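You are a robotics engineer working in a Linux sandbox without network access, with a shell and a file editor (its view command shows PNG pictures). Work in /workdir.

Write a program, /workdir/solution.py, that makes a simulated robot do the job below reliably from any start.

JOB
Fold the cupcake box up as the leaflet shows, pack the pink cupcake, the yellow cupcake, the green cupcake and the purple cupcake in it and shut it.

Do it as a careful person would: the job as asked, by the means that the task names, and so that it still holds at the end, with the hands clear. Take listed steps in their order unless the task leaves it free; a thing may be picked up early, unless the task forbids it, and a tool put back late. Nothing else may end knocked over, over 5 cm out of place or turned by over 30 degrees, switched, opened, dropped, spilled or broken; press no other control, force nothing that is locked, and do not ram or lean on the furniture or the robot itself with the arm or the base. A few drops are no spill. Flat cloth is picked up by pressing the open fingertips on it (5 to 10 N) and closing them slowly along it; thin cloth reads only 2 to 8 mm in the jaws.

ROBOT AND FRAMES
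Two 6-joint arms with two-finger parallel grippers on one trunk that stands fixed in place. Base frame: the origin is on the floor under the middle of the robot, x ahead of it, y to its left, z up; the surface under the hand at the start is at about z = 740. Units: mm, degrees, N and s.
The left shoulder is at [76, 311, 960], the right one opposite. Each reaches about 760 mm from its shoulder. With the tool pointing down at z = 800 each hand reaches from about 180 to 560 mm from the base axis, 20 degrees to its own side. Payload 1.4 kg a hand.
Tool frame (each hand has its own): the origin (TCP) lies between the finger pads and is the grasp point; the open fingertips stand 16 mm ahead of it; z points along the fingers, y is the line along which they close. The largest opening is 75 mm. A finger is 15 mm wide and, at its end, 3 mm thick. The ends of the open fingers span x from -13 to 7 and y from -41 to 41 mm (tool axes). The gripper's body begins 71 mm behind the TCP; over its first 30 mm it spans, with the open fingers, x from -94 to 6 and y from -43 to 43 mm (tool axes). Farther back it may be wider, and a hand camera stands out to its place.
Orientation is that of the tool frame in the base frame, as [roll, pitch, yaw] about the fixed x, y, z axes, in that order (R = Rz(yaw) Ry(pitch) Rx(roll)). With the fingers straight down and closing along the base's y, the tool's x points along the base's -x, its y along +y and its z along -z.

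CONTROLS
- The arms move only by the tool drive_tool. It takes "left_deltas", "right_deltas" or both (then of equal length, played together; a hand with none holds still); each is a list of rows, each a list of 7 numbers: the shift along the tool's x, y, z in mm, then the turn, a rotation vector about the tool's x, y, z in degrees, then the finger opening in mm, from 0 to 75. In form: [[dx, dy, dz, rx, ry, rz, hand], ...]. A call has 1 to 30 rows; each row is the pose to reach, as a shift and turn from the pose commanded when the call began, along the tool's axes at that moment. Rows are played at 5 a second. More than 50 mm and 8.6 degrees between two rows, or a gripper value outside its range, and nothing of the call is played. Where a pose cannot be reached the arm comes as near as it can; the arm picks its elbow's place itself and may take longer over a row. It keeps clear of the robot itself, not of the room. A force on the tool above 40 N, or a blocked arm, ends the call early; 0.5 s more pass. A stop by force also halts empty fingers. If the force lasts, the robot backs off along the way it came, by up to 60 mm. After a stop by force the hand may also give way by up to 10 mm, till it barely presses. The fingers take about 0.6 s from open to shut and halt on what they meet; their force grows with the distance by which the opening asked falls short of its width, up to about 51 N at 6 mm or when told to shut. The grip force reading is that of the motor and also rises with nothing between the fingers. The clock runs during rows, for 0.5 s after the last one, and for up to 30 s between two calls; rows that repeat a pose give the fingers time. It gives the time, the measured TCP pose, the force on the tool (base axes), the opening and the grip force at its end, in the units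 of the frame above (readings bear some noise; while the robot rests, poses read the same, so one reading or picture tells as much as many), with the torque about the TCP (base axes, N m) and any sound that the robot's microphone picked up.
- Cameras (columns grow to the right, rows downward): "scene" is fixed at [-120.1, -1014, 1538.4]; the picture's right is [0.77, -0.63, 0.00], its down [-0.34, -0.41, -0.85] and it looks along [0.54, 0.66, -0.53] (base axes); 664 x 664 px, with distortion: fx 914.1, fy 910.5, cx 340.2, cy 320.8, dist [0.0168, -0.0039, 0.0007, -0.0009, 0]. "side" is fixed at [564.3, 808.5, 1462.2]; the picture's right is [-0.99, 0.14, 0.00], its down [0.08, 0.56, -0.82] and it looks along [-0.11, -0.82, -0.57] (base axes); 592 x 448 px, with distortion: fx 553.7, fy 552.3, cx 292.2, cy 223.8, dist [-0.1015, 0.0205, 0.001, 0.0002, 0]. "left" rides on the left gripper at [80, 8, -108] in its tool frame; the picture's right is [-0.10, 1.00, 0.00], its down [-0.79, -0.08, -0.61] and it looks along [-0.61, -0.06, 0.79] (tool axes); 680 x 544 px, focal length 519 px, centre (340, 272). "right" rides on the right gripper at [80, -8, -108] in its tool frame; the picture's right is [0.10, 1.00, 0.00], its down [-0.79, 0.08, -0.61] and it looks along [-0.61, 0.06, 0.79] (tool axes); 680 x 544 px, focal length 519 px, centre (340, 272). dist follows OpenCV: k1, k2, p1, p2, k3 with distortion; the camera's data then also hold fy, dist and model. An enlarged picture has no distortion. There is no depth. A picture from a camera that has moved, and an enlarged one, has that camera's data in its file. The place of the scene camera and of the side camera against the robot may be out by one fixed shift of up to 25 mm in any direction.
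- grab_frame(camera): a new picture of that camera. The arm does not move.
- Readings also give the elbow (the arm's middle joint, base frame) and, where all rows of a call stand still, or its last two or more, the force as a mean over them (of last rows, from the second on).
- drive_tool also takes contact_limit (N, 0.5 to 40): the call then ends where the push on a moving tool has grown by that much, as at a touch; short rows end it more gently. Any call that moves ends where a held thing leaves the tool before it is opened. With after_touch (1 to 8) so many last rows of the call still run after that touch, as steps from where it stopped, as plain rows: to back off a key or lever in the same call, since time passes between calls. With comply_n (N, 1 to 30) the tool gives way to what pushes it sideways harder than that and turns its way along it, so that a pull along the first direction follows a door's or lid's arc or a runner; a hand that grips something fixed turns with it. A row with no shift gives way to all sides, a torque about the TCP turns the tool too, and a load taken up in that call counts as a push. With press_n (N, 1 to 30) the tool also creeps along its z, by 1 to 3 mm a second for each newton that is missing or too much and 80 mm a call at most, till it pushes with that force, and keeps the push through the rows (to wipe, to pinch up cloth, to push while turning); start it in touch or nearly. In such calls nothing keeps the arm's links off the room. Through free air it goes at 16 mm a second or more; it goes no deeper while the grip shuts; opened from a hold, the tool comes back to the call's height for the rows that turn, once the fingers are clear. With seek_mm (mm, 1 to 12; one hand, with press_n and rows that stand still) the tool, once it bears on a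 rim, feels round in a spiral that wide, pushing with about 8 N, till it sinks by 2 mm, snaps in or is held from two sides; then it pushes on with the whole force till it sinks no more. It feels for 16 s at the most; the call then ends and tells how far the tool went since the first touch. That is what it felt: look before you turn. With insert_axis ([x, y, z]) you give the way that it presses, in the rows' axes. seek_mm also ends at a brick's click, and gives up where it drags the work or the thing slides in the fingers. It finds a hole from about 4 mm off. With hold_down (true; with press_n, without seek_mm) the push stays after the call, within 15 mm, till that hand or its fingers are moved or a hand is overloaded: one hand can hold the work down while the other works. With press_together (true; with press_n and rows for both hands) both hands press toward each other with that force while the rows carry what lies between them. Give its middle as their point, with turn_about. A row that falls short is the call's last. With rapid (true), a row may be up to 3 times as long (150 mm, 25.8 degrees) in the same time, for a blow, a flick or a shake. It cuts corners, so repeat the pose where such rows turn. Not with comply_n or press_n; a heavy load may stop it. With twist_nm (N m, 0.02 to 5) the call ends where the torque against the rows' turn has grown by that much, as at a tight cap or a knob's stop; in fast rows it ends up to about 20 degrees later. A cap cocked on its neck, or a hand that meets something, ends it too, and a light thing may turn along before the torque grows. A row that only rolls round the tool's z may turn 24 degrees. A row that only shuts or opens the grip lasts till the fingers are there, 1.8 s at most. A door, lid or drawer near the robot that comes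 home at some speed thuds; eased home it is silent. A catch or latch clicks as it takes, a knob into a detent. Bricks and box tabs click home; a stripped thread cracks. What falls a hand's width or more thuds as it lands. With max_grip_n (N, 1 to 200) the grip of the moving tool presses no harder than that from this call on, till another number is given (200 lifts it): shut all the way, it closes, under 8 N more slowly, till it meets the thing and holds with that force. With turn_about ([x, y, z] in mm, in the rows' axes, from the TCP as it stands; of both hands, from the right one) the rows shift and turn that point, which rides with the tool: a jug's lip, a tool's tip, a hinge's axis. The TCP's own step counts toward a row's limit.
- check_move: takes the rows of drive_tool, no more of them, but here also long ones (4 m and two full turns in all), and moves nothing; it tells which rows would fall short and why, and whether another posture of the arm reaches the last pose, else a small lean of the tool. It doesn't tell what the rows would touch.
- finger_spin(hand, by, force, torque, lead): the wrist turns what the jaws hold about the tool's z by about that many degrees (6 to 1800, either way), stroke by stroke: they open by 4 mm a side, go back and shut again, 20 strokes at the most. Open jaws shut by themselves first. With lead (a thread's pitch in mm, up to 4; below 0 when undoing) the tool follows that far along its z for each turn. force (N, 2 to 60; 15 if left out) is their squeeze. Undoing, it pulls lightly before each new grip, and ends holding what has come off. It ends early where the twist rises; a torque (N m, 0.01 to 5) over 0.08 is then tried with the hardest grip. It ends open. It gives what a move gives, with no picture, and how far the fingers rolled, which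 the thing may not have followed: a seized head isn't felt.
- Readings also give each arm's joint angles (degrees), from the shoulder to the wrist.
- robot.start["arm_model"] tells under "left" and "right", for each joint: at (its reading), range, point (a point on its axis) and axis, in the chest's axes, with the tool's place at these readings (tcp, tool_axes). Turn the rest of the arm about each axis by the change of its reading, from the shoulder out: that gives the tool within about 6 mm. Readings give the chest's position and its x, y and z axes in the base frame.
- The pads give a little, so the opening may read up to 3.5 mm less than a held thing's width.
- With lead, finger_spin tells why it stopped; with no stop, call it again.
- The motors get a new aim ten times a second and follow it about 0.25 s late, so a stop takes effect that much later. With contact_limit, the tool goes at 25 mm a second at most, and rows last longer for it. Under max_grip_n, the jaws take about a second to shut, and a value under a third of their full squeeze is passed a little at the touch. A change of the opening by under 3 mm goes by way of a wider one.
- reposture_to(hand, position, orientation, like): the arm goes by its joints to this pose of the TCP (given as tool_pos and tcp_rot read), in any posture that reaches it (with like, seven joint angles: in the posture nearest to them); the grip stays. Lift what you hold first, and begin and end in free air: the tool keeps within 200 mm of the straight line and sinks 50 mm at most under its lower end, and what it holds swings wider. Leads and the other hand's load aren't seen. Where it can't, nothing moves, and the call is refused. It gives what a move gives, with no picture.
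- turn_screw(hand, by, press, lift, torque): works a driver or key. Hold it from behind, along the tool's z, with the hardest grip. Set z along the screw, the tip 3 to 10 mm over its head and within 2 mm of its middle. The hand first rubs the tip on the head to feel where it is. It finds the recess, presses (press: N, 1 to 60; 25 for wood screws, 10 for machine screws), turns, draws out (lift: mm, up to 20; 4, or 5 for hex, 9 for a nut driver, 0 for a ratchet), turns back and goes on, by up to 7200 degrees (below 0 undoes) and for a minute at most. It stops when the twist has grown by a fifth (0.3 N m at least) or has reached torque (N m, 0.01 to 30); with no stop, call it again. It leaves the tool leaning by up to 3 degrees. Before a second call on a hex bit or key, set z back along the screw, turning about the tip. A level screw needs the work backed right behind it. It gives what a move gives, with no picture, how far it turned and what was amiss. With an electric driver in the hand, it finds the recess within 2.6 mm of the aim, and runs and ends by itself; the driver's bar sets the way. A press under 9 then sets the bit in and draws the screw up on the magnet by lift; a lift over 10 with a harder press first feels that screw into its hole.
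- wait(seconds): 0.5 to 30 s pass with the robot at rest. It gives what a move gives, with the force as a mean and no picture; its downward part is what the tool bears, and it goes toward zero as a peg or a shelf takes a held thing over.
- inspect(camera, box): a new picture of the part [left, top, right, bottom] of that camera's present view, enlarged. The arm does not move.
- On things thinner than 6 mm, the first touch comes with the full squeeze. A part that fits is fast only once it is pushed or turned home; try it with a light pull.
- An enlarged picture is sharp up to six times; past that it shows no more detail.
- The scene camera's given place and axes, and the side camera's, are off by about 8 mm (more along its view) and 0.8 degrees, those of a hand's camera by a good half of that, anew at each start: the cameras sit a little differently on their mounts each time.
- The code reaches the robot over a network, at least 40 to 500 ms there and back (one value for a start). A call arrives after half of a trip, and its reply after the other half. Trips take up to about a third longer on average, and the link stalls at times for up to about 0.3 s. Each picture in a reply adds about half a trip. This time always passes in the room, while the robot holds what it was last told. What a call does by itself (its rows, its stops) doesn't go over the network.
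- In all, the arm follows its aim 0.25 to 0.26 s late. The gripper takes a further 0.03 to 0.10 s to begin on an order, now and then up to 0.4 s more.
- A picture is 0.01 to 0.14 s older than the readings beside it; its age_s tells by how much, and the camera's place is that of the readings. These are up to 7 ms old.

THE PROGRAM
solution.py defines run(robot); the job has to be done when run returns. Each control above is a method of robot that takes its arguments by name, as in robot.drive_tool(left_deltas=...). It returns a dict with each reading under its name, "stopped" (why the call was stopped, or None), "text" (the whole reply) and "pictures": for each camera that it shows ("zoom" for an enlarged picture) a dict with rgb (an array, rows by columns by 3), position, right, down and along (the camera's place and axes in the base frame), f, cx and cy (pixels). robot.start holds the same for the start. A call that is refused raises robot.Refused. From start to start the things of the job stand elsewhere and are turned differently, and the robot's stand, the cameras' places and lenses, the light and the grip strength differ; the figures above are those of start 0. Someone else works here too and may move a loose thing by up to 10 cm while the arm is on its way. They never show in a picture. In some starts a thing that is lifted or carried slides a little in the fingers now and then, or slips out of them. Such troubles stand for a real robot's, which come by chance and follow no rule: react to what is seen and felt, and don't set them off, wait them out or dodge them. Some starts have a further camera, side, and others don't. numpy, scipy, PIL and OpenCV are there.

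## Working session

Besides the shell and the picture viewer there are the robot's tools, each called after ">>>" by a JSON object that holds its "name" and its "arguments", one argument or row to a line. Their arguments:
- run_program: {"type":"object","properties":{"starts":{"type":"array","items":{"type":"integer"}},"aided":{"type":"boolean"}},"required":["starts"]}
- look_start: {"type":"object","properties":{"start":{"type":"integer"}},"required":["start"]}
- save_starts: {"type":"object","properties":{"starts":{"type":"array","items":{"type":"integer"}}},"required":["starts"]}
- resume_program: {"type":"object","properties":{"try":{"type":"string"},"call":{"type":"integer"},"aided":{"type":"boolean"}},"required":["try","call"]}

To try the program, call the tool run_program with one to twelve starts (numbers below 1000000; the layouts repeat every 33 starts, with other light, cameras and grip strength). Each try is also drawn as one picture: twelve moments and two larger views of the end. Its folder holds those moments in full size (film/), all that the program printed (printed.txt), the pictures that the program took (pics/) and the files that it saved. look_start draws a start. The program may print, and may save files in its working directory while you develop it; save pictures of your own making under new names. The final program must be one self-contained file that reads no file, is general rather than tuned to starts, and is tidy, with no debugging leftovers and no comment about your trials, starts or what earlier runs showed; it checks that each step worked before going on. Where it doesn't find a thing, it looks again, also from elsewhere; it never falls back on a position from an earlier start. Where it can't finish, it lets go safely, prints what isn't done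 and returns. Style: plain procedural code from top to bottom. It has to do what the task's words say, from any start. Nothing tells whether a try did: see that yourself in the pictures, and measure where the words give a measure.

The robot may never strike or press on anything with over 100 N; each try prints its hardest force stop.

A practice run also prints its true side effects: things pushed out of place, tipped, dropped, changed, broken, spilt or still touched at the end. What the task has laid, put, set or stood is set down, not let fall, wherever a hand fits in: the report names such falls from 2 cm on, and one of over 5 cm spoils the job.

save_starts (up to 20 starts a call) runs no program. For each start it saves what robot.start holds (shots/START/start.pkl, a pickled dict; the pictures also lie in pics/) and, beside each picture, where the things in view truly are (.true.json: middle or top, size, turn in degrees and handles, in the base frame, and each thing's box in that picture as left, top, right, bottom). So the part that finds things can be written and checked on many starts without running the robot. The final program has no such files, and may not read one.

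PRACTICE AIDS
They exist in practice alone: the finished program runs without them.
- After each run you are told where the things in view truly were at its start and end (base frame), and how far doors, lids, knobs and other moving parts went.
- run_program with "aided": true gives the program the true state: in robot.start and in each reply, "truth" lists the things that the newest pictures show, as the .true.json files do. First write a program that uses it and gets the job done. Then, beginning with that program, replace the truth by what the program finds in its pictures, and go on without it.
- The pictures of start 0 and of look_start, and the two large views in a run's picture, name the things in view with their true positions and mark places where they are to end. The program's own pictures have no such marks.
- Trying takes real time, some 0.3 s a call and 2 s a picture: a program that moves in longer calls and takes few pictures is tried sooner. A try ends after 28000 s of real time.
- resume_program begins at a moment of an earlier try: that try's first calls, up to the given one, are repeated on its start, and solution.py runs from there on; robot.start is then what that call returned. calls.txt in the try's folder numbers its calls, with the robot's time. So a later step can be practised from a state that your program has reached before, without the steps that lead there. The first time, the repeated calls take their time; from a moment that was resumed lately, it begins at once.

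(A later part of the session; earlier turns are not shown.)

```bash
cd /workdir && cat src/f_act.py
```

```text
# ---------------------------------------------------------------- motions at the box

GRIPS = [(slant, camera) for slant in (-22, -10, 5, 20, 35) for camera in (1, -1)]
LENGTH = {name: float(((panel["outline"] - panel["crease"]) @ panel["out"]).max()) for name, panel in PANELS.items()}


BOUNDS = {name: (panel["outline"].min(0) - UP * CARD / 2, panel["outline"].max(0) + UP * CARD / 2) for name, panel in PANELS.items()}
# Balls (tool x, y from the pad, z, radius) that cover a finger.
BLADE = np.array([[x, thick / 2, z, radius] for z, thick, radius in ((10, 4, 5), (0, 5, 5), (-10, 6, 5), (-20, 9, 6), (-31, 13, 7), (-44, 18, 9), (-60, 24, 12))
                  for x in np.linspace(6.5 - radius, z - 22.5 + 1.4 * radius, 2 + (10 - z) // 15)])


def box_state(move=np.eye(4), **changes):
    return move, {**BOX["angles"], **changes}


def clearance(motions, states, touched=(), phases=slice(None), cakes=()):
    """How far the hand keeps off the cakes and off the box in each of its states; the fingers may meet the touched panels."""
    T, opening = stacked([motion[phases] for motion in motions])[:2]
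    fingers = [(BLADE[:, :3] + Y * opening[..., None, None] / 2) * [1, side, 1] for side in (1, -1)]
    body = np.broadcast_to(HULL[:-1], opening.shape + HULL[:-1].shape)
    points = np.concatenate([body, *fingers], -2) @ np.swapaxes(T[..., :3, :3], -1, -2) + T[..., None, :3, 3]
    radii = np.r_[RADII[:len(HULL) - 1], BLADE[:, 3], BLADE[:, 3]]
    gaps = np.full(len(motions), 99.0)
    for cake in cakes:
        gaps = np.minimum(gaps, (np.linalg.norm(points - cake - UP * CAKE, axis=-1) - radii - CAKE).min((1, 2)))
    for move, angles in states:
        for name, (low, high) in BOUNDS.items():
            frame = move @ folded(name, angles)
            local = apply(inverse(frame), points)
            gap = np.linalg.norm(np.maximum(np.maximum(low - local, local - high), 0.0), axis=-1) - radii
            lying = frame[2, 2] > 0.98 and apply(frame, high)[2] < 15.0
            gaps = np.minimum(gaps, gap[..., :len(HULL) - 1 if lying or name in touched else None].min((1, 2)))
    return gaps


def clear_of(motions, *states_and_limits):
    """The motions that keep off the box, or else those that come nearest to it."""
    gaps = clearance(motions, *states_and_limits)
    log("   best gap %.0f" % gaps.max()) if gaps.max() < 0 else None
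    return [motion for motion, gap in zip(motions, gaps) if gap >= min(5.0, gaps.max() - 2.0)]


def crease_frame(name, along=0.0):
    """A frame on a panel's crease: x is the way out when the panel lies flat, z the way that it folds."""
    panel = PANELS[name]
    frame = pose(np.stack([panel["out"], -panel["axis"], UP], 1), panel["crease"] - panel["axis"] * along)
    return folded(panel["parent"], BOX["angles"]) @ frame


def framed(frame, motion):
    return [moved(frame, phase) for phase in motion]


def ray(angle):
    return X * cos(angle) + UP * sin(angle)


def finger_step(point, lean, grip, opening, force=NO_FORCE, finger=1):
    """A step, in a crease's frame, with the end of the outer (1) or inner (-1) finger's pad at the point.

    The tool leans outwards; grip gives its slant along the crease, towards its camera, and the camera's side."""
    back, (slant, camera) = ray(90.0 - lean), grip
    T = tool(point + back * 6.5 * abs(sin(slant)), -back * cos(slant) - Y * camera * sin(slant), Y * camera)
    sign = finger * np.sign(T[0, 1])
    return step(shift(-sign * opening / 2 * T[:3, 1]) @ T, opening, force, sign)


def rest_after(angle):
    """About where a crease springs back to after it was folded this far."""
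    return 0.56 * angle - 6.0


def fold_motion(length, angle, top, grip):
    """Slips a finger under a raised flap, pinches it and turns it about its crease."""
    lean = float(np.clip(70.0 - angle, 90.0 - top, 45.0))
    back, level = ray(90.0 - lean), 90.0 - lean
    clearance = np.clip(length * sin(angle) / 3.0 - 1.0, 1.5, 4.0)
    held = min(20.0, (length * sin(angle) - 3.0 * sin(lean) - clearance) / cos(lean) / cos(level - angle))

    def fork(a, opening, offset=NO_FORCE, force=0.0):
        point = length * ray(a) + 1.5 * ray(a - 90.0) - back * held * cos(level - a)
        return finger_step(point + offset, lean, grip, opening, -UP * force)

    def pinch(a, opening=0.0, force=0.0, lift=0.0):
        return finger_step((length - held) * ray(a) + opening / 2 * ray(a - 90.0) + UP * lift, 90.0 - a, grip, opening, -UP * force)

    rest = rest_after(top) + 10.0
    return [[fork(angle, 45.0, X * 22.0 + back * 40.0 + UP * 20.0), fork(angle, 45.0, X * 22.0 + UP * 10.0)],
            [fork(angle, 45.0, X * 22.0), fork(angle, 45.0, -X)],
            [fork(a, held * sin(level - a) + 1.0, force=f) for a, f in zip(np.linspace(angle, level, 3), (0.0, 2.0, 3.0))] + [pinch(level, force=3.0)],
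            [pinch(a, force=4.0) for a in np.linspace(level, top, 5)[1:]],
            [pinch((top + rest) / 2, force=1.0), pinch(rest), pinch(rest, 36.0), pinch(rest, 36.0, lift=50.0)]]


def fold_task(name, top):
    frame = crease_frame(name) @ shift(-X * 6.0)
    motions = [framed(frame, fold_motion(LENGTH[name], BOX["angles"][name], top, grip)) for grip in GRIPS[:8]]
    return [clear_of(motions, [box_state(**{name: 0.0})])]


def roll_motion(angle, grip):
    """The inner finger lifts the front wall and rolls the inner wall over the ears; then the jaws close on both walls."""
    def push(point, lean, opening, force=NO_FORCE):
        return finger_step(point + 3.0 * ray(-lean), lean, grip, opening, force, -1)

    def straddle(height, lean, opening, inside, force=NO_FORCE):
        return push(np.array([-inside - 3.0, 0.0, height]), lean, opening, force)

    def under(a, offset=NO_FORCE, force=0.0):
        return push(112.0 * ray(a) + 3.5 * ray(a - 90.0) - held * ray(40.0) + offset, 50.0, 0.0, force * ray(a + 90.0))

    held = min(22.0, (112.0 * sin(angle) - 8.0) / sin(40.0))
    rim = np.array([-3.0, 0.0, 55.0])
    raise_wall = [under(a, force=2.5) for a in np.linspace(angle, 40.0, 3)[1:]]
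    raise_wall += [push(92.0 * ray(a) + 1.5 * ray(a - 90.0), lean, opening, 2.5 * ray(a + 90.0))
                   for a, lean, opening in ((56.0, 46.0, 0.0), (73.0, 42.0, 0.0), (90.0, 42.0, 45.0))]
    roll = [push(rim + 38.0 * ray(a), lean, opening, 3.5 * ray(a + 90.0) - X)
            for a, lean, opening in ((120.0, 42.0, 50.0), (150.0, 42.0, 55.0), (178.0, 42.0, 60.0))]
    down = [straddle(48.0, 25.0, 46.0, 38.0, -UP * 3.0 - X * 2.0), straddle(35.0, 12.0, 42.0, 38.0, -UP * 3.0 - X * 2.0), straddle(13.0, 0.0, 42.0, 39.0, -UP * 2.0 - X * 2.0)]
    return [[under(angle, X * 25.0 + ray(40.0) * 40.0 + UP * 20.0)], [under(angle, X * 25.0), under(angle, -X * 2.0)], [],
            raise_wall + roll, [],
            down + [straddle(16.0, 0.0, 25.0, 23.5), straddle(22.0, 0.0, 15.0, 10.8)], [straddle(22.0, 0.0, 0.0, 3.3)],
            [straddle(12.0, 0.0, 0.0, 3.3, -UP * 12.0), straddle(12.0, 0.0, 0.0, 3.3)],
            [straddle(12.0, 0.0, 25.0, 15.8), straddle(15.0, 0.0, OPEN, 60.0), straddle(90.0, 0.0, OPEN, 60.0)]]


def roll_task():
    motions = [framed(crease_frame("front"), roll_motion(BOX["angles"]["front"], grip)) for grip in GRIPS[2:8]]
    return [motions, clear_of([motion for x in (-30, 0, 30) for y in (18, 28, 38) for motion in press_motions([x, y, CARD], -UP * 18.0, 0.35)], [box_state()])]


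def squeeze_motion(length, angle, top, grip):
    """Folds a standing wall over: the inner finger holds the floor down while the outer one closes on the wall and presses it."""
    inside = min(69.0 - length * cos(angle), 62.0)
    top = top if inside > length + 8.0 else min(top, 142.0)

    def thumb(lean, opening, offset=NO_FORCE, force=0.0):
        return finger_step(np.array([-inside, 0.0, CARD / 2]) + offset, -lean, grip, opening, -UP * force - X * 4.0 * (opening < 45.0), -1)

    def gap(a, lean):
        if a < 90.0 + lean:
            return (inside + length * cos(a)) * cos(lean) + length * sin(a) * sin(lean) + 1.5
        return (inside * sin(a) + 1.5 - 1.5 * cos(a)) / sin(a - lean)

    leans = {a: min(np.interp(a, [min(angle, 70.0), 112.0], [0.0, 35.0]), bearing([inside + 0.78 * length * cos(a), 0.78 * length * sin(a)]))
             for a in np.linspace(angle, top, 10)}
    return [[thumb(0.0, OPEN, X * 6.0 + UP * (length + 25.0)), thumb(0.0, OPEN, X * 6.0 + UP * 14.0)],
            [thumb(0.0, OPEN, UP * 8.0 - X * 2.0), thumb(0.0, OPEN), thumb(0.0, OPEN, force=18.0)], [],
            [thumb(lean, min(OPEN, gap(a, lean) - 1.5), force=18.0) for a, lean in leans.items()],
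            [thumb(35.0, 50.0, force=18.0), thumb(10.0, OPEN, force=12.0), thumb(5.0, OPEN), thumb(5.0, OPEN, X * 15.0 + UP * (length + 25.0))]]


def squeeze_task(name, top):
    motions = [framed(crease_frame(name), squeeze_motion(LENGTH[name], BOX["angles"][name], top, grip)) for grip in GRIPS[2:]]
    return [clear_of(motions, [box_state(**{name: 0.0})])]


def pinch_pose(point, way, slant, camera):
    """The tool reaching along way over a flat panel's edge, with its tips at the point and a finger on either face."""
    return tool(point, rot(UP * slant * camera) @ way, np.cross(UP, way) * camera)


def pinch_motion(poses, back=(), opening=40.0, aside=0.0):
    """Pinches a panel with the tool at the first pose, takes it through the rest and back, and lets go.

    While it is free, the panel's edge stands aside along the tool's y."""
    first, last = (T @ shift(Y * aside) for T in (poses[0], [*poses, *back][-1]))
    return [[step(first @ shift(-UP * 50.0), opening)], [step(first, opening)], [step(poses[0], 0.0)],
            [step(T, 0.0) for T in poses[1:]],
            [step(T, 0.0) for T in back] + [step(last, opening), step(last @ shift(-UP * 50.0), opening)]]


def wall_motion(wall, along, grip, moves, angles, undo=False):
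    """Takes a standing wall by its top, and the box through these moves with the wall at these angles."""
    poses = [M @ folded(wall, {**BOX["angles"], wall: a}) @ wall_pinch(wall, along, *grip) for M, a in zip(moves, angles)]
    aside = apply(inverse(poses[0]) @ folded(wall, BOX["angles"]), tip_of(wall_pinch(wall, along, *grip, 5.0)))[1]
    return pinch_motion(poses, poses[-2::-1] if undo else (), aside=aside)


def wall_pinch(name, along, slant, camera, depth=20.0):
    panel = PANELS[name]
    middle = panel["crease"] + UP * (3.3 if name == "front" else 0.0)
    return pinch_pose(middle + panel["out"] * (LENGTH[name] - depth) + np.abs(panel["axis"]) * along, -panel["out"], slant, camera)


def walls_to_hold():
    """The walls by which the box can be taken."""
    angles = BOX["angles"]
    return [name for name in SIDES if 40.0 < angles[name] < 115.0] + ["front"] * (angles["inner"] > 70.0)


def wall_motions(walls, alongs, moves, unfold=0.0, undo=False):
    motions = []
    for wall in walls:
        angles = max(BOX["angles"][wall], 78.0) - np.linspace(0.0, unfold, len(moves))
        motions += clear_of([wall_motion(wall, along, grip, moves, angles, undo) for along in alongs for grip in GRIPS],
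                            [box_state()], [wall, "rim", "inner"] + ["left front ear", "right front ear"] * (wall == "front"), slice(3))
    return motions


def press_motions(point, force, along=0.0, leans=(14, 24, 34, 44)):
    """Ways to hold the card down at a point with the shut fingertips; the force leans by a share of the tool's lean."""
    motions = []
    for lean, way in [(0, 0)] + [(lean, way) for lean in leans for way in range(0, 360, 45)]:
        for roll in range(0, 360, 90):
            T = tool(point, -UP * cos(lean) - heading(way) * sin(lean), heading(way + roll))
            T = shift(UP * (np.abs(T[2, :2]) @ [6.5, 3.0])) @ T
            above = [step(shift(UP * height) @ T, 0.0) for height in (65.0, 35.0, 10.0)]
            push = force + heading(way) * force[2] * sin(lean * along)
            motions.append([above, [step(T, 0.0), step(T, 0.0, push)], [], [], [step(T, 0.0), above[0]]])
    return motions


def drag_motions(moves, points):
    """Ways to slide the flat card through these moves with the shut fingertips pressed on it at one of the points."""
    motions = []
    for point in np.column_stack([points, np.full(len(points), CARD)]):
        path = np.array([apply(move, point) for move in moves])
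        pulls = np.gradient(path, axis=0) * 4.0 * (len(path) - 1) / max(np.linalg.norm(np.diff(path, axis=0), axis=1).sum(), 10.0)
        if map_value("table", apply(place_pose(BOX["place"]), path)).min() > 12.0:
            for above, press, _, _, leave in press_motions(point, -UP * 7.0, leans=(16, 32)):
                work = [step(shift(spot - point) @ press[0][0], 0.0, pull - UP * 7.0) for spot, pull in zip(path, pulls)]
                motions.append([above, press, [], work, moved(shift(path[-1] - point), leave)])
    return motions


def rim_task(y, force):
    """Presses on the rolled wall's top, with the fingertips' long side across it."""
    motions = press_motions(np.array([0.0, y, 58.0]), -UP * force)
    return [[motion for motion in motions if abs(motion[1][0][0][1, 0]) > 0.7 and motion[1][0][0][2, 2] < -0.96]]


def hold_flat(name, tilts, sideways=0.0):
    """Ways to hold a flap on the table, clear of the rest of the box as it is tilted about the flap's crease."""
    panel = PANELS[name]
    point = panel["crease"] + panel["out"] * LENGTH[name] * 0.55 + UP * CARD / 2
    return clear_of(press_motions(point, -UP * 17.0 - panel["out"] * sideways, 0.35),
                    [box_state(turn(panel["crease"], -panel["axis"] * a), **{name: a}) for a in tilts])


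def lift_motion(length, top, grip):
    """Lifts the edge of a flat part, length beyond the crease, by the friction of the shut tips pushing against it."""
    def at(angle, gap=0.0, height=0.0, push=0.0, down=0.0):
        return finger_step(ray(angle) * (length + 3.0 + gap) + UP * (height - 1.2), -14.0, grip, 0.0, -ray(angle) * push - UP * down)

    arc = [at(a, push=6.5) for a in np.linspace(0.0, top, 8)]
    leave = [at(top * 0.7, push=6.0), at(top * 0.35, push=4.0), at(top * 0.3), at(top * 0.3, 20.0), at(top * 0.3, 20.0, 40.0)]
    return [[at(0.0, 12.0, 50.0)], [at(0.0, 12.0), at(0.0, 12.0, down=5.0), at(0.0, push=8.5, down=5.0)], [], arc, leave]


def lever_task(name, top=45.0):
    """Breaks a side wall's crease: one hand holds the wall down, the other lifts the far edge of the flat card."""
    frame = crease_frame(name) @ turn(NO_FORCE, UP * 180.0)
    length = 2.0 * abs(PANELS[name]["crease"][0]) + LENGTH[name]
    return [[framed(frame, lift_motion(length, top, grip)) for grip in GRIPS[:8]],
            hold_flat(name, (top / 2, top), 3.0)]


def tilt_task(name, top):
    """Breaks a flap's crease: one hand holds the flap down, the other lifts the box by a standing wall."""
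    panel = PANELS[name]
    moves = [turn(panel["crease"], -panel["axis"] * a) for a in np.linspace(0.0, top, 6)]
    motions = wall_motions(walls_to_hold(), (-40, 40), moves, 0.7 * top * name.endswith("side"), True)
    return [motions, hold_flat(name, (0.0, top / 2, top))]


def ear_task(name, top):
    """One hand pinches an ear from above and turns it inwards, the other keeps the box from turning along."""
    panel, angle = PANELS[name], BOX["angles"][name]
    up = PANELS[panel["parent"]]["out"]
    motions = []
    for slant, camera in GRIPS[:8]:
        T = pinch_pose(panel["crease"] + panel["out"] * 42.0 + up * 4.0, -up, slant, camera)
        poses = [folded(name, {**BOX["angles"], name: a}) @ T for a in [*np.linspace(angle, top, 8), (top + 90.0) / 2, min(top, 90.0)]]
        motions.append(pinch_motion(poses[:8], poses[8:], 30.0))
    places = [(0, 190), (0, 270)] if "front" in name else [(0, -170), (0, 310), (-50 * up[0], -120)]
    return [motions, clear_of([motion for x, y in places for motion in press_motions([x, y, CARD], -UP * 10.0)], [box_state()])]


def raise_task(top):
    """Breaks the back wall's crease: one hand holds the tray down, the other lifts the lid by a wing."""
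    motions = []
    for wing, ahead in (("left wing", -1), ("right wing", 1)):
        for camera, slant in ((1, 35), (-1, 35), (1, 22), (-1, 22), (-ahead, 44)):
            poses = [folded(wing, {**BOX["angles"], "back": angle}) @ wall_pinch(wing, 15.0, slant * camera * ahead, camera)
                     for angle in [*np.linspace(BOX["angles"]["back"], top, 6), top * 0.7, rest_after(top)]]
            motions.append(pinch_motion(poses[:6], poses[6:], 30.0))
    return [motions, clear_of([motion for x in (-25, 25) for motion in press_motions([x, -10.0, CARD], -UP * 14.0, 0.35)], [box_state()])]


def lid_point(back, lid, radius, off=0.0):
    """A point off the lid's outer face, in the frame of the back wall's crease."""
    return LENGTH["back"] * ray(back) + radius * ray(back + lid) + (1.5 + off) * ray(back + lid - 90.0)


def lid_step(back, lid, radius, lean, grip, force=0.0, off=0.0):
    push = force * ray(back + lid + 90.0) - X * 0.5 * (30.0 < lid < 70.0)
    return finger_step(lid_point(back, lid, radius, off) + 3.0 * ray(-lean), lean, grip, 0.0, push, -1)


def bend_motion(back, lid, grip):
    """The shut fingers slip under the lid's end, stand the back wall up against the ears and break the lid's crease."""
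    def under(angle, offset=NO_FORCE, force=0.0):
        point = lid_point(angle, lid, LENGTH["lid"] + 1.5) + 7.0 * ray(-50.0) - held * ray(40.0) + offset
        return finger_step(point, 50.0, grip, 0.0, force * ray(angle + 90.0), -1)

    held = min(22.0, (lid_point(back, lid, LENGTH["lid"])[2] - 6.5) / sin(40.0))
    stand = [under(angle, force=0.8) for angle in np.linspace(back, max(back, 42.0 - lid), 3)[1:]]
    stand += [lid_step(*state, 130.0, 48.0, grip, force) for *state, force in ((65.0, lid, 1.0), (88.0, lid, 1.0), (90.0, 14.0, 2.3), (90.0, 26.0, 1.5))]
    leave = [lid_step(*state, 130.0, 50.0, grip, 0.0, off) for *state, off in ((70.0, 16.0, 0.0), (50.0, 10.0, 0.0), (40.0, 6.0, 15.0))]
    return [[under(back, X * 25.0 + ray(40.0) * 40.0 + UP * 30.0)], [under(back, X * 25.0), under(back, -X * 2.0)], [],
            stand, leave + [step(shift(X * 40.0 + UP * 40.0) @ leave[-1][0], 0.0)]]


def bend_task():
    angles = BOX["angles"]
    holds = [motion for x in (-40, -20, 20, 40) for y in (-30, -15, 0) for motion in press_motions([x, y, CARD], -UP * 16.0, 0.35)]
    return [[framed(crease_frame("back"), bend_motion(angles["back"], angles["lid"], grip)) for grip in GRIPS[:8]],
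            clear_of(holds, [box_state(back=90.0, lid=12.0)])]


def tuck_states(flap):
    """The lid's and its flap's angle while the flap is tucked in, and the force that the flap then takes."""
    states = [(61.0, flap), (63.0, (2.0 * flap + 108.0) / 3.0), (65.0, (flap + 216.0) / 3.0), (67.0, 108.0), (74.0, 106.0), (81.0, 104.0)]
    return [(lid, angle, min(5.0, (angle - flap) / 11.0)) for lid, angle in states]


def shut_motion(back, lid, flap, grip):
    """The shut fingers push the lid over; then one stays on it while the other backs the box up against the tucking hand."""
    def astride(angle, forward=0.0, down=1.2, behind=3.5, height=43.0):
        point = lid_point(90.0, angle, 55.0) + X * 2.0
        span = X * behind + UP * height - point
        return finger_step(point, bearing([span[0], -span[2]]), grip, np.linalg.norm(span), -X * forward - UP * down, -1)

    near = lid_step(back, lid, 130.0, 50.0, grip, off=25.0)
    over = [lid_step(max(back, 62.0), lid + 3.0, 110.0, 50.0, grip, 0.7), lid_step(max(back, 76.0), lid + 10.0, 80.0, 48.0, grip, 0.9),
            lid_step(90.0, max(lid + 10.0, 28.0), 65.0, 45.0, grip, 1.2), lid_step(90.0, max(lid, 56.0), 55.0, 20.0, grip, 1.5)]
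    return [[step(shift(X * 30.0 + UP * 50.0) @ near[0], 0.0)], [near, lid_step(back, lid, 130.0, 50.0, grip, off=4.0)],
            over + [astride(57.0, 0.8, 1.2, 16.0, 66.0), astride(58.0, 0.8, 1.2, 14.0), astride(58.0, 0.8)],
            [astride(angle, 0.8 + 0.6 * force * sin(angle + bent - 90.0)) for angle, bent, force in tuck_states(flap)] + [astride(83.0, 0.5, 4.0)],
            [astride(85.0, 0.0, 5.0, 15.0), astride(85.0, 0.0, 0.0, 15.0), step(shift(UP * 60.0) @ astride(85.0, behind=15.0)[0], OPEN)]]


def tuck_motion(flap, grip):
    """The shut fingers back the front wall up while the lid comes over, and then push the lid's flap in behind it."""
    def at(point, force=NO_FORCE):
        return finger_step(point + X * 3.0, 40.0, grip, 0.0, force, -1)

    def on_flap(lid, angle, force=0.0, off=0.0):
        root = X * (LENGTH["lid"] * sin(lid) - 163.0) + UP * (LENGTH["back"] + LENGTH["lid"] * cos(lid))
        return at(root + 30.0 * ray(90.0 - lid - angle) + (1.5 + off) * ray(180.0 - lid - angle), force * ray(-lid - angle))

    return [[at(X * 40.0 + UP * 100.0), at(X * 15.0 + UP * 42.0)], [at(X * 1.5 + UP * 42.0)],
            [at(X * 45.0 + UP * 50.0), at(X * 55.0 + UP * 150.0), on_flap(58.0, flap, off=18.0)],
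            [on_flap(*state) for state in tuck_states(flap)] + [at(X * 3.0 + UP * 70.0)],
            [at(X * 45.0 + UP * 110.0)]]


def shut_task():
    back, lid, flap = (BOX["angles"][name] for name in ("back", "lid", "flap"))
    return [[framed(crease_frame("back"), shut_motion(back, lid, flap, grip)) for grip in GRIPS[:8]],
            [framed(crease_frame("front"), tuck_motion(flap, grip)) for grip in GRIPS[:8]]]


# ---------------------------------------------------------------- carrying the motions out

def hold_still(robot, seconds):
    while seconds >= 0.5:
        robot.wait(seconds=min(seconds, 30.0))
        seconds -= 30.0


def make_way(robot, hand):
    if ARM[hand]["watches"] is None:
        park(robot, hand)


def lowest(T, opening):
    return apply(T, [[x, side * (opening / 2 + y), 16.0] for x in (-6.5, 6.5) for y in (0.0, 3.0) for side in (-1, 1)])[:, 2].min()


def feel_table(robot, hand, target):
    """Touches the table below a step. Returns how much higher the arm's readings put it than it is."""
    T, opening, _, finger = target
    if map_value("table", tip_of(T)[None])[0] < 25.0:
        return 0.0
    T = shift(UP * (TABLE_Z - lowest(T, opening))) @ T
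    drive(robot, hand, [step(shift(UP * 8.0) @ T, opening)], 0.3)
    drive(robot, hand, [step(T, opening, -UP * 5.0, finger)], 0.12, rest=1); log("   felt %.1f" % (lowest(tool_pose(hand), opening) - TABLE_Z))
    return float(np.clip(lowest(tool_pose(hand), opening) - TABLE_Z + 0.7, -6.0, 6.0))


def perform(robot, task, hold=0.0, pace=0.5, early=False, feel=False):
    """Does a task: the worker comes near, takes hold, works and leaves, while the helper, if any, holds the box down.

    With early the helper lets go first; with feel the worker feels for the table before it slips under the card."""
    hand, (above, near, take, work, leave, *alone), *help = prepare(task)
    helper = OTHER[hand]
    make_way(robot, helper)
    if help:
        make_way(robot, hand)
        travel(robot, helper, help[0][0][0])
        drive(robot, helper, help[0][0][1:], 0.6)
        drive(robot, helper, help[0][1], 0.2); say("hold", helper)
    travel(robot, hand, above[0])
    drive(robot, hand, above[1:], 0.6)
    if feel:
        lift = shift(UP * feel_table(robot, hand, near[0]))
        near, take, work = (moved(lift, phase) for phase in (near, take, work))
    drive(robot, hand, near, 0.18); say("near", hand)
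    if take:
        drive(robot, hand, take, 0.2, rest=3); say("take", hand)
    drive_together(robot, {hand: work, helper: help[0][3]} if help and help[0][3] else {hand: work}, pace); say("work", hand, *[helper] * len(help))
    hold_still(robot, hold)
    if early:
        drive(robot, helper, help[0][4], 0.3)
    drive(robot, hand, leave, 0.5); say("left", hand)
    if help and not early:
        drive(robot, helper, help[0][4], 0.3)
    for steps in alone:
        make_way(robot, helper)
        drive(robot, hand, steps, 0.25, rest=5, max_grip_n=200 if steps is alone[-1] else 8); say("alone", hand)
    park(robot, hand)


def shut_lid(robot, task):
    hand, (above, near, over, follow, press), (beside, back_up, reach, tuck, away) = prepare(task)
    helper = OTHER[hand]
    make_way(robot, hand)
    travel(robot, helper, beside[0])
    drive(robot, helper, beside[1:] + back_up, 0.25); say("hold", helper)
    travel(robot, hand, above[0])
    drive(robot, hand, near + over, 0.22); say("over", hand)
    drive(robot, helper, reach, 0.4); say("reach", helper)
    drive_together(robot, {hand: follow, helper: tuck}, 0.15); say("tuck", hand, helper)
    drive(robot, helper, away, 0.4)
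    drive(robot, hand, press, 0.2); say("press", hand)


def carry_tasks(way):
    """Tasks that take the box some of this way, the best first: by a wall that stands, or else by pressing on the card."""
    here = BOX["place"]
    for share in (1.0, 0.7, 0.5, 0.3):
        parts = [way * share]
        if not walls_to_hold() and np.linalg.norm(way[:2]) > 25.0:
            parts.append(way * share * [1, 1, 0])
        for part in parts:
            moves = [inverse(place_pose(here)) @ place_pose(here + part * t) for t in np.linspace(0, 1, 7)]
            if walls_to_hold():
                yield part, [wall_motions(walls_to_hold(), (-35, 35), moves)]
            elif abs(part[2]) < 3.0:
                yield part, [drag_motions(moves, [(0, 30)])]
            else:
                yield part, [drag_motions(moves, [(50, -110), (-50, -110), (0, -165)]), drag_motions(moves, [(50, 110), (-50, 110), (0, 200), (0, 275)])]


def carry(robot, goal, tolerance):
    """Slides the box to a place, in several goes if need be."""
    for _ in range(5):
        way = goal - BOX["place"]
        way[2] = wrap(way[2])
        if way_length(way, 0.0) < tolerance:
            return
        for part, task in carry_tasks(way):
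            if all(task) and best_way([stacked(motions) for motions in task], place_pose(BOX["place"]), SIDE)[0] > 2.0:
                break
        else:
            raise Trouble("the box cannot be moved that way")
        perform(robot, task, pace=0.5 if walls_to_hold() else 0.35)
        BOX["place"] = BOX["place"] + part; wanted = BOX["place"]
        look(robot); log("   carried", len(task), BOX["place"].round(), "for", wanted.round())
        tolerance += 30.0
```

```bash
cd /workdir && cat src/f_job.py src/f_k_look.py src/b_box.py
```

```text
# ---------------------------------------------------------------- the first look round

def calibration_poses(hand, place, count=6):
    """Poses, far apart in the joints, from which a hand's camera sees much of the blank's outline."""
    B = place_pose(place)
    outline = apply(B, np.vstack([points for name, (points, _) in EDGES.items() if name not in ("base", "back", "lid")]))[::5]
    poses = np.vstack([viewpoints(hand, apply(B, [0, y, 0]), d) for y in (-120, 0, 120, 240) for d in (300, 380, 480)])
    tips, balls = tip_of(poses), arm_balls(hand, joints_at(hand, poses))
    poses = poses[(tips[:, 2] > TABLE_Z + 110) & (tips[:, 1] * SIDE[hand] > -160) & (tips[:, 0] > 225) & (room_around(balls).min(-1) > 30.0)]
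    C = poses @ ARM[hand]["mount"]
    local = np.einsum("nji,nkj->nki", C[:, :3, :3], outline[None] - C[:, None, :3, 3])
    u, v = (np.abs(local[..., 0]) / np.maximum(local[..., 2], 1.0), local[..., 1] / np.maximum(local[..., 2], 1.0))
    shown = (u < 0.61) & (v > -0.49) & (v < 0.24) & ~((v > -0.19) & (u > 0.22) & (u < 0.52 + v))
    merit = np.minimum(shown.mean(1), 0.6) - (tip_of(poses)[:, 2] - TABLE_Z) / 1000.0
    poses = poses[np.argsort(-merit)[:(merit > merit.max() - 0.2).sum()]]
    q, chosen = joint_angles(hand, poses), [0]
    while len(chosen) < count:
        chosen.append(int(np.linalg.norm((q[:, None] - q[chosen]) * [1, 1, 1, 1, 1, 0.5], axis=-1).min(1).argmax()))
    return poses[sorted(chosen, key=lambda i: q[i, 5])]


def sight_blank(view, place):
    """The camera's pose in the blank's frame, or None if the blank does not fit this view."""
    found = find_blank([view], place, 110.0, place[2] + np.arange(-10, 11, 2))[0]
    fitted = dict(view)
    return inverse(place_pose(found)) @ fitted["C"] if fit_camera(fitted, found) else None


def spot_blank(robot):
    """Finds the flat blank, from other places if the first views do not show it. Returns the views."""
    views = []
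    for target in (BOX["place"][:2], (450, -300), (450, 200), (600, 0)):
        for hand in SIDE:
            park(robot, hand, np.array([*target, TABLE_Z], float))
        views += [grab(robot, camera) for camera in CAMERAS]
        BOX["place"], fit = find_blank(views)
        log("blank", BOX["place"], "%.2f" % fit)
        if fit > 0.45:
            return views
    raise Trouble("the flat box is not to be seen")


def survey(robot):
    """Finds the blank, the table and the cupcakes, and uses the blank to learn how the arms and cameras truly stand."""
    BOX["place"], BOX["angles"] = WORK * [1, 1, 0], dict.fromkeys(CREASES, 0.0)
    first = [view_of(picture, camera) for camera, picture in CAMERAS.items() if camera not in ARM]
    for _ in range(3):
        views = spot_blank(robot)
        map_table(first + views, BOX["place"])
        sightings, tips = {}, {}
        for hand in SIDE:
            own = []
            for T in calibration_poses(hand, BOX["place"]):
                travel(robot, hand, step(T, OPEN))
                own.append(grab(robot, hand))
            park(robot, hand)
            ARM[hand]["fingers"], tips[hand] = find_fingers(own)
            views += own
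            for view in views:
                if view["camera"] == hand and tips[hand] is not None:
                    view["seen"] &= ~ARM[hand]["fingers"]
            sightings[hand] = [(view, C) for view in own for C in [sight_blank(view, BOX["place"])] if C is not None]
        log("sightings", [len(own) for own in sightings.values()])
        fixed = [view for view in views if view["camera"] not in ARM]
        again = [grab(robot, view["camera"]) for view in first]
        if way_length(find_blank(fixed)[0], find_blank(again)[0]) < 25.0 and min(map(len, sightings.values())) >= 3:
            break
    else:
        raise Trouble("the cameras could not be matched to the flat box")
    BOX["place"] = calibrate(sightings, tips, BOX["place"])
    for camera in {view["camera"] for view in first}:
        view = enlarge(robot, camera, surroundings(60.0))
        C = view and sight_blank(view, BOX["place"])
        log(camera, C is not None)
        if C is not None:
            FIXED[camera] = place_pose(BOX["place"]) @ C @ inverse(view["given"])
    views += first + again
    for view in views:
        view["C"] = true_camera(view["camera"], view["given"])
    map_table(views, BOX["place"])
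    for colour in FROSTING:
        spot = find_cake(views, colour)
        if spot is None:
            spot_cake(robot, colour)
        else:
            CAKES[colour] = spot
    map_table(views, BOX["place"])


# ---------------------------------------------------------------- the job

def let_go(robot):
    """Opens each hand that is at work and draws it back along its fingers."""
    for hand in SIDE:
        if ARM[hand]["watches"] is None:
            T, opening = tool_pose(hand), min(OPEN, jaw_gap(hand) + 14.0)
            try:
                drive(robot, hand, [step(T, opening)], rest=3, max_grip_n=200)
                drive(robot, hand, [step(raised(hand, T @ shift(-UP * 60.0), 0.0), opening)], 0.3)
            except Trouble as trouble:
                print("While letting go,", trouble)


def persist(robot, tries, done, act, *arguments):
    """Acts, and looks at the result, till it is as it should be."""
    BOX["shunned"] = []
    for _ in range(tries):
        if done():
            return
        try:
            act(robot, *arguments)
        except Trouble as trouble:
            print("Trying again:", trouble); log("TROUBLE", trouble); say("state", "left", "right")
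            BOX["shunned"].append(BOX["goal"])
            let_go(robot)
        look(robot)
    if not done():
        raise Trouble("it did not work in %d tries" % tries)


def bring(robot, make, *arguments, resting=((-60, 0, 0), (60, 0, 0)), then=(), suits=None):
    """Moves the box to where a task, and if it can be those that follow it, are easy. Returns the task."""
    log("==", make.__name__, arguments, "t%.0f" % D.get("t", 0))
    for _ in range(4):
        task = make(*arguments); began = _time.time()
        way = best_place([*then, task], np.array(resting), suits)
        if way is None and (then or suits):
            way = best_place([task], np.array(resting))
        log("   place", BOX["place"].round(), "->", way is not None and np.round(way).tolist(), "%.1fs" % (_time.time() - began))
        if way is None:
            raise Trouble("there is no room to work on the box")
        BOX["goal"] = way[-1] if way else BOX["place"]
        for goal in way:
            carry(robot, goal, 5.0)
        task = make(*arguments)
        if not way or best_way([stacked(motions) for motions in task], place_pose(BOX["place"]), SIDE)[0] > 2.0:
            return task
    raise Trouble("the box does not go where it should")


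def across(name, *distances):
    return [PANELS[name]["crease"] + PANELS[name]["out"] * distance for distance in distances]


def at_angle(angle, make, name, *arguments):
    """The task as it will be when this panel stands at the angle."""
    now, BOX["angles"][name] = BOX["angles"][name], angle
    task = make(name, *arguments)
    BOX["angles"][name] = now
    return task


def raise_flap(robot, name):
    """The next step in standing a flap up: its crease is broken, then it is folded up, then it is folded over."""
    angle, top = BOX["angles"][name], 95.0 if name == "flap" else 104.0
    over = 172.0 if name.endswith("wing") else 142.0
    missed, BOX["forked"] = BOX["forked"] == name and angle < 18.0, None
    if angle < 9.0 or missed:
        then = [at_angle(15.0, fold_task, name, top)]
        if walls_to_hold():
            perform(robot, bring(robot, tilt_task, name, 55.0, resting=across(name, 0, 30), then=then), 2.0, early=True)
        else:
            perform(robot, bring(robot, lever_task, name, resting=across(name, 0, 30), then=then), 2.0, 0.25)
        expect(name, 15.0)
    elif angle < 45.0:
        task, BOX["forked"] = bring(robot, fold_task, name, top, resting=across(name, -10, 10)), name
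        perform(robot, task, 0.0 if name == "flap" else 5.0, feel=angle < 25.0)
        expect(name, 44.0 if name == "flap" else 58.0)
    else:
        then = [at_angle(80.0, squeeze_task, name, over)] if over > 142.0 and angle < 72.0 else []
        perform(robot, bring(robot, squeeze_task, name, over, resting=across(name, -45, 0), then=then), 10.0, 0.3)
        expect(name, 98.0 if over > 142.0 and angle > 72.0 else 84.0)


def stand_up(robot, name, target, act=raise_flap):
    persist(robot, 9, lambda: BOX["angles"][name] >= target, act, name)


def turn_ear(robot, name):
    perform(robot, bring(robot, ear_task, name, 155.0), 10.0)
    expect(name, 92.0)


def roll_front(robot):
    """The next step in closing the front: its crease is broken, it is rolled over the ears, and its tabs are pressed home."""
    angles = BOX["angles"]
    if angles["front"] < 5.0:
        perform(robot, bring(robot, tilt_task, "front", 35.0, resting=across("front", 0, 30)), 2.0, early=True)
        expect("front", 9.0)
    elif angles["front"] < 75.0:
        perform(robot, bring(robot, roll_task), 0.0, 0.3, feel=angles["front"] < 15.0)
        for name, angle in (("front", 90.0), ("rim", 75.0), ("inner", 105.0)):
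            expect(name, angle)
    else:
        perform(robot, bring(robot, rim_task, -76.0, 25.0), 1.0)
        BOX["latched"] = BOX["clicks"] > 0
        for name in ("front", "rim", "inner"):
            expect(name, 90.0)


def ready_lid(robot):
    """The next step in easing the lid: the back wall's crease is broken, and then the lid's."""
    if BOX["angles"]["back"] < 8.0:
        perform(robot, bring(robot, raise_task, 50.0), 2.0)
        expect("back", 15.0)
    else:
        perform(robot, bring(robot, bend_task), 3.0, 0.3)
        expect("back", 41.0)
        expect("lid", 10.0)


def pack(robot, colour):
    B = place_pose(BOX["place"])
    slots = [apply(B, slot) for slot in SLOTS]
    others = [spot for other, spot in CAKES.items() if other != colour]
    goal = next(slot for slot in slots if min(np.linalg.norm((slot - spot)[:2]) for spot in others) > 44.0)
    transfer(robot, colour, goal)


def close_lid(robot):
    if BOX["angles"]["lid"] < 80.0:
        shut_lid(robot, bring(robot, shut_task))
        for name, angle in (("back", 88.0), ("lid", 92.0), ("flap", 86.0)):
            expect(name, angle)
    else:
        perform(robot, bring(robot, rim_task, -71.0, 8.0), 1.0)
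        BOX["pressed"] = True


def move_aside(robot, colour):
    spot = spot_aside(colour); log("aside", colour, CAKES[colour], spot)
    if spot is not None:
        transfer(robot, colour, spot)
    BOX["aside"].add(colour)


def make_room(robot):
    for colour in sorted(CAKES, key=lambda colour: -CAKES[colour][1]):
        persist(robot, 4, lambda: colour in BOX["aside"], move_aside, colour)


def raise_side(robot):
    """The next step in standing the side walls up: one is raised far enough to lift the box by, then the other is done."""
    low, high = sorted(SIDES, key=BOX["angles"].get)
    if BOX["angles"][high] < 9.0:
        high = min(SIDES, key=lambda name: cost_of(lever_task(name)))
    raise_flap(robot, high if BOX["angles"][high] < 45.0 else low if BOX["angles"][low] < 45.0 or BOX["angles"][high] >= 80.0 else
               min(SIDES, key=lambda name: cost_of(squeeze_task(name, 142.0))))


def fold_sides(robot):
    persist(robot, 16, lambda: min(map(BOX["angles"].get, SIDES)) >= 80.0, raise_side)


def fold_ears(robot):
    ears = [name for name in CREASES if name.endswith("ear")]
    while ears:
        ears.sort(key=lambda name: cost_of(ear_task(name, 155.0)))
        stand_up(robot, ears.pop(0), 86.0, turn_ear)


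def fold_front(robot):
    persist(robot, 8, lambda: BOX.get("latched"), roll_front)


def fold_lid(robot):
    for name in sorted(("left wing", "right wing"), key=lambda name: cost_of(tilt_task(name, 55.0))):
        stand_up(robot, name, 92.0)
    stand_up(robot, "flap", 35.0)
    persist(robot, 5, lambda: BOX["angles"]["back"] > 28.0, ready_lid)


def pack_cakes(robot):
    bring(robot, shut_task, suits=suits_packing)
    for colour in sorted(CAKES, key=lambda colour: np.linalg.norm(CAKES[colour][:2] - BOX["place"][:2])):
        persist(robot, 4, lambda: packed(colour), pack, colour)


def shut_box(robot):
    CAKES.clear()
    persist(robot, 4, lambda: BOX.get("pressed"), close_lid)


STAGES = [("find the box and the cupcakes", survey), ("make room", make_room), ("fold the sides up", fold_sides),
          ("turn the ears in", fold_ears), ("roll the front wall", fold_front), ("fold the lid's wings and flap", fold_lid),
          ("pack the cupcakes", pack_cakes), ("shut the box", shut_box)]


# ---------------------------------------------------------------- watching the box

def expect(name, angle):
    BOX["angles"][name] = angle


def surroundings(margin):
    points = apply(place_pose(BOX["place"]), box_points(BOX["angles"]))
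    return np.vstack([points + way * margin for way in (X, Y, UP / 2, -X, -Y)])


def box_views(robot):
    for hand in SIDE:
        park(robot, hand)
    points = surroundings(50.0)
    views = [grab(robot, camera) if camera in ARM else enlarge(robot, camera, points) for camera in CAMERAS]
    return [view for view in views if view is not None]


# ---------------------------------------------------------------- the box

CARD = 3.0


def box_panels():
    """Each panel's parent, a point of its crease, the way out from the crease and its outline, as it lies flat."""
    def symmetric(half):
        return half + [(-x, y) for x, y in half[::-1]]

    panels = {
        "base": (None, (0, 0), X, symmetric([(76.5, -81.5), (76.5, 81.5)])),
        "front": ("base", (0, -81.5), -Y, symmetric([(74.1, -134.7), (74.1, -81.5)])),
        "rim": ("front", (0, -134.7), -Y, symmetric([(74.1, -141.4), (74.1, -134.7)])),
        "inner": ("rim", (0, -141.4), -Y, symmetric([(24, -193.7), (26, -196.7), (58, -196.7), (60, -193.7),
                                                     (71.2, -193.7), (74.1, -141.4)])),
        "back": ("base", (0, 81.5), Y, symmetric([(74.1, 81.5), (74.1, 134.8)])),
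        "lid": ("back", (0, 134.8), Y, symmetric([(72, 134.8), (72, 288)])),
        "flap": ("lid", (0, 288), Y, symmetric([(67.8, 288), (55.9, 333.5)]))}
    ear = [(80, 78), (128.1, 78), (128.1, 119), (118.3, 138.7), (80, 138.7)]
    wing = [(72, 140.8), (82, 143.2), (91, 149.4), (99.6, 159.2), (108.2, 172), (117.5, 190), (117.5, 264), (72, 282)]
    for name, s in (("right", 1), ("left", -1)):
        def mirrored(outline, t=1):
            return [(s * x, t * y) for x, y in outline][::s * t]

        panels[name + " side"] = ("base", (s * 76.5, 0), s * X, mirrored([(76.5, -78), (130, -78), (130, 78), (76.5, 78)]))
        panels[name + " front ear"] = (name + " side", (s * 104, -78), -Y, mirrored(ear, -1))
        panels[name + " back ear"] = (name + " side", (s * 104, 78), Y, mirrored(ear))
        panels[name + " wing"] = ("lid", (s * 72, 227), s * X, mirrored(wing))
    return {name: {"parent": parent, "crease": np.array([*point, CARD / 2]), "out": out, "axis": np.cross(out, UP),
                   "outline": np.array([(x, y, CARD / 2) for x, y in outline])}
            for name, (parent, point, out, outline) in panels.items()}


PANELS = box_panels()
CREASES = [name for name in PANELS if name != "base"]
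SIDES = ("left side", "right side")


def place_pose(place):
    """The pose of the box's base for a place (x, y, turn) on the table."""
    return pose(rot(UP * place[2]), [place[0], place[1], TABLE_Z])


def folded(name, angles):
    """The pose that takes a panel from lying flat to where these crease angles put it."""
    panel = PANELS[name]
    if panel["parent"] is None:
        return np.eye(4)
    return folded(panel["parent"], angles) @ turn(panel["crease"], panel["axis"] * angles.get(name, 0.0))
```

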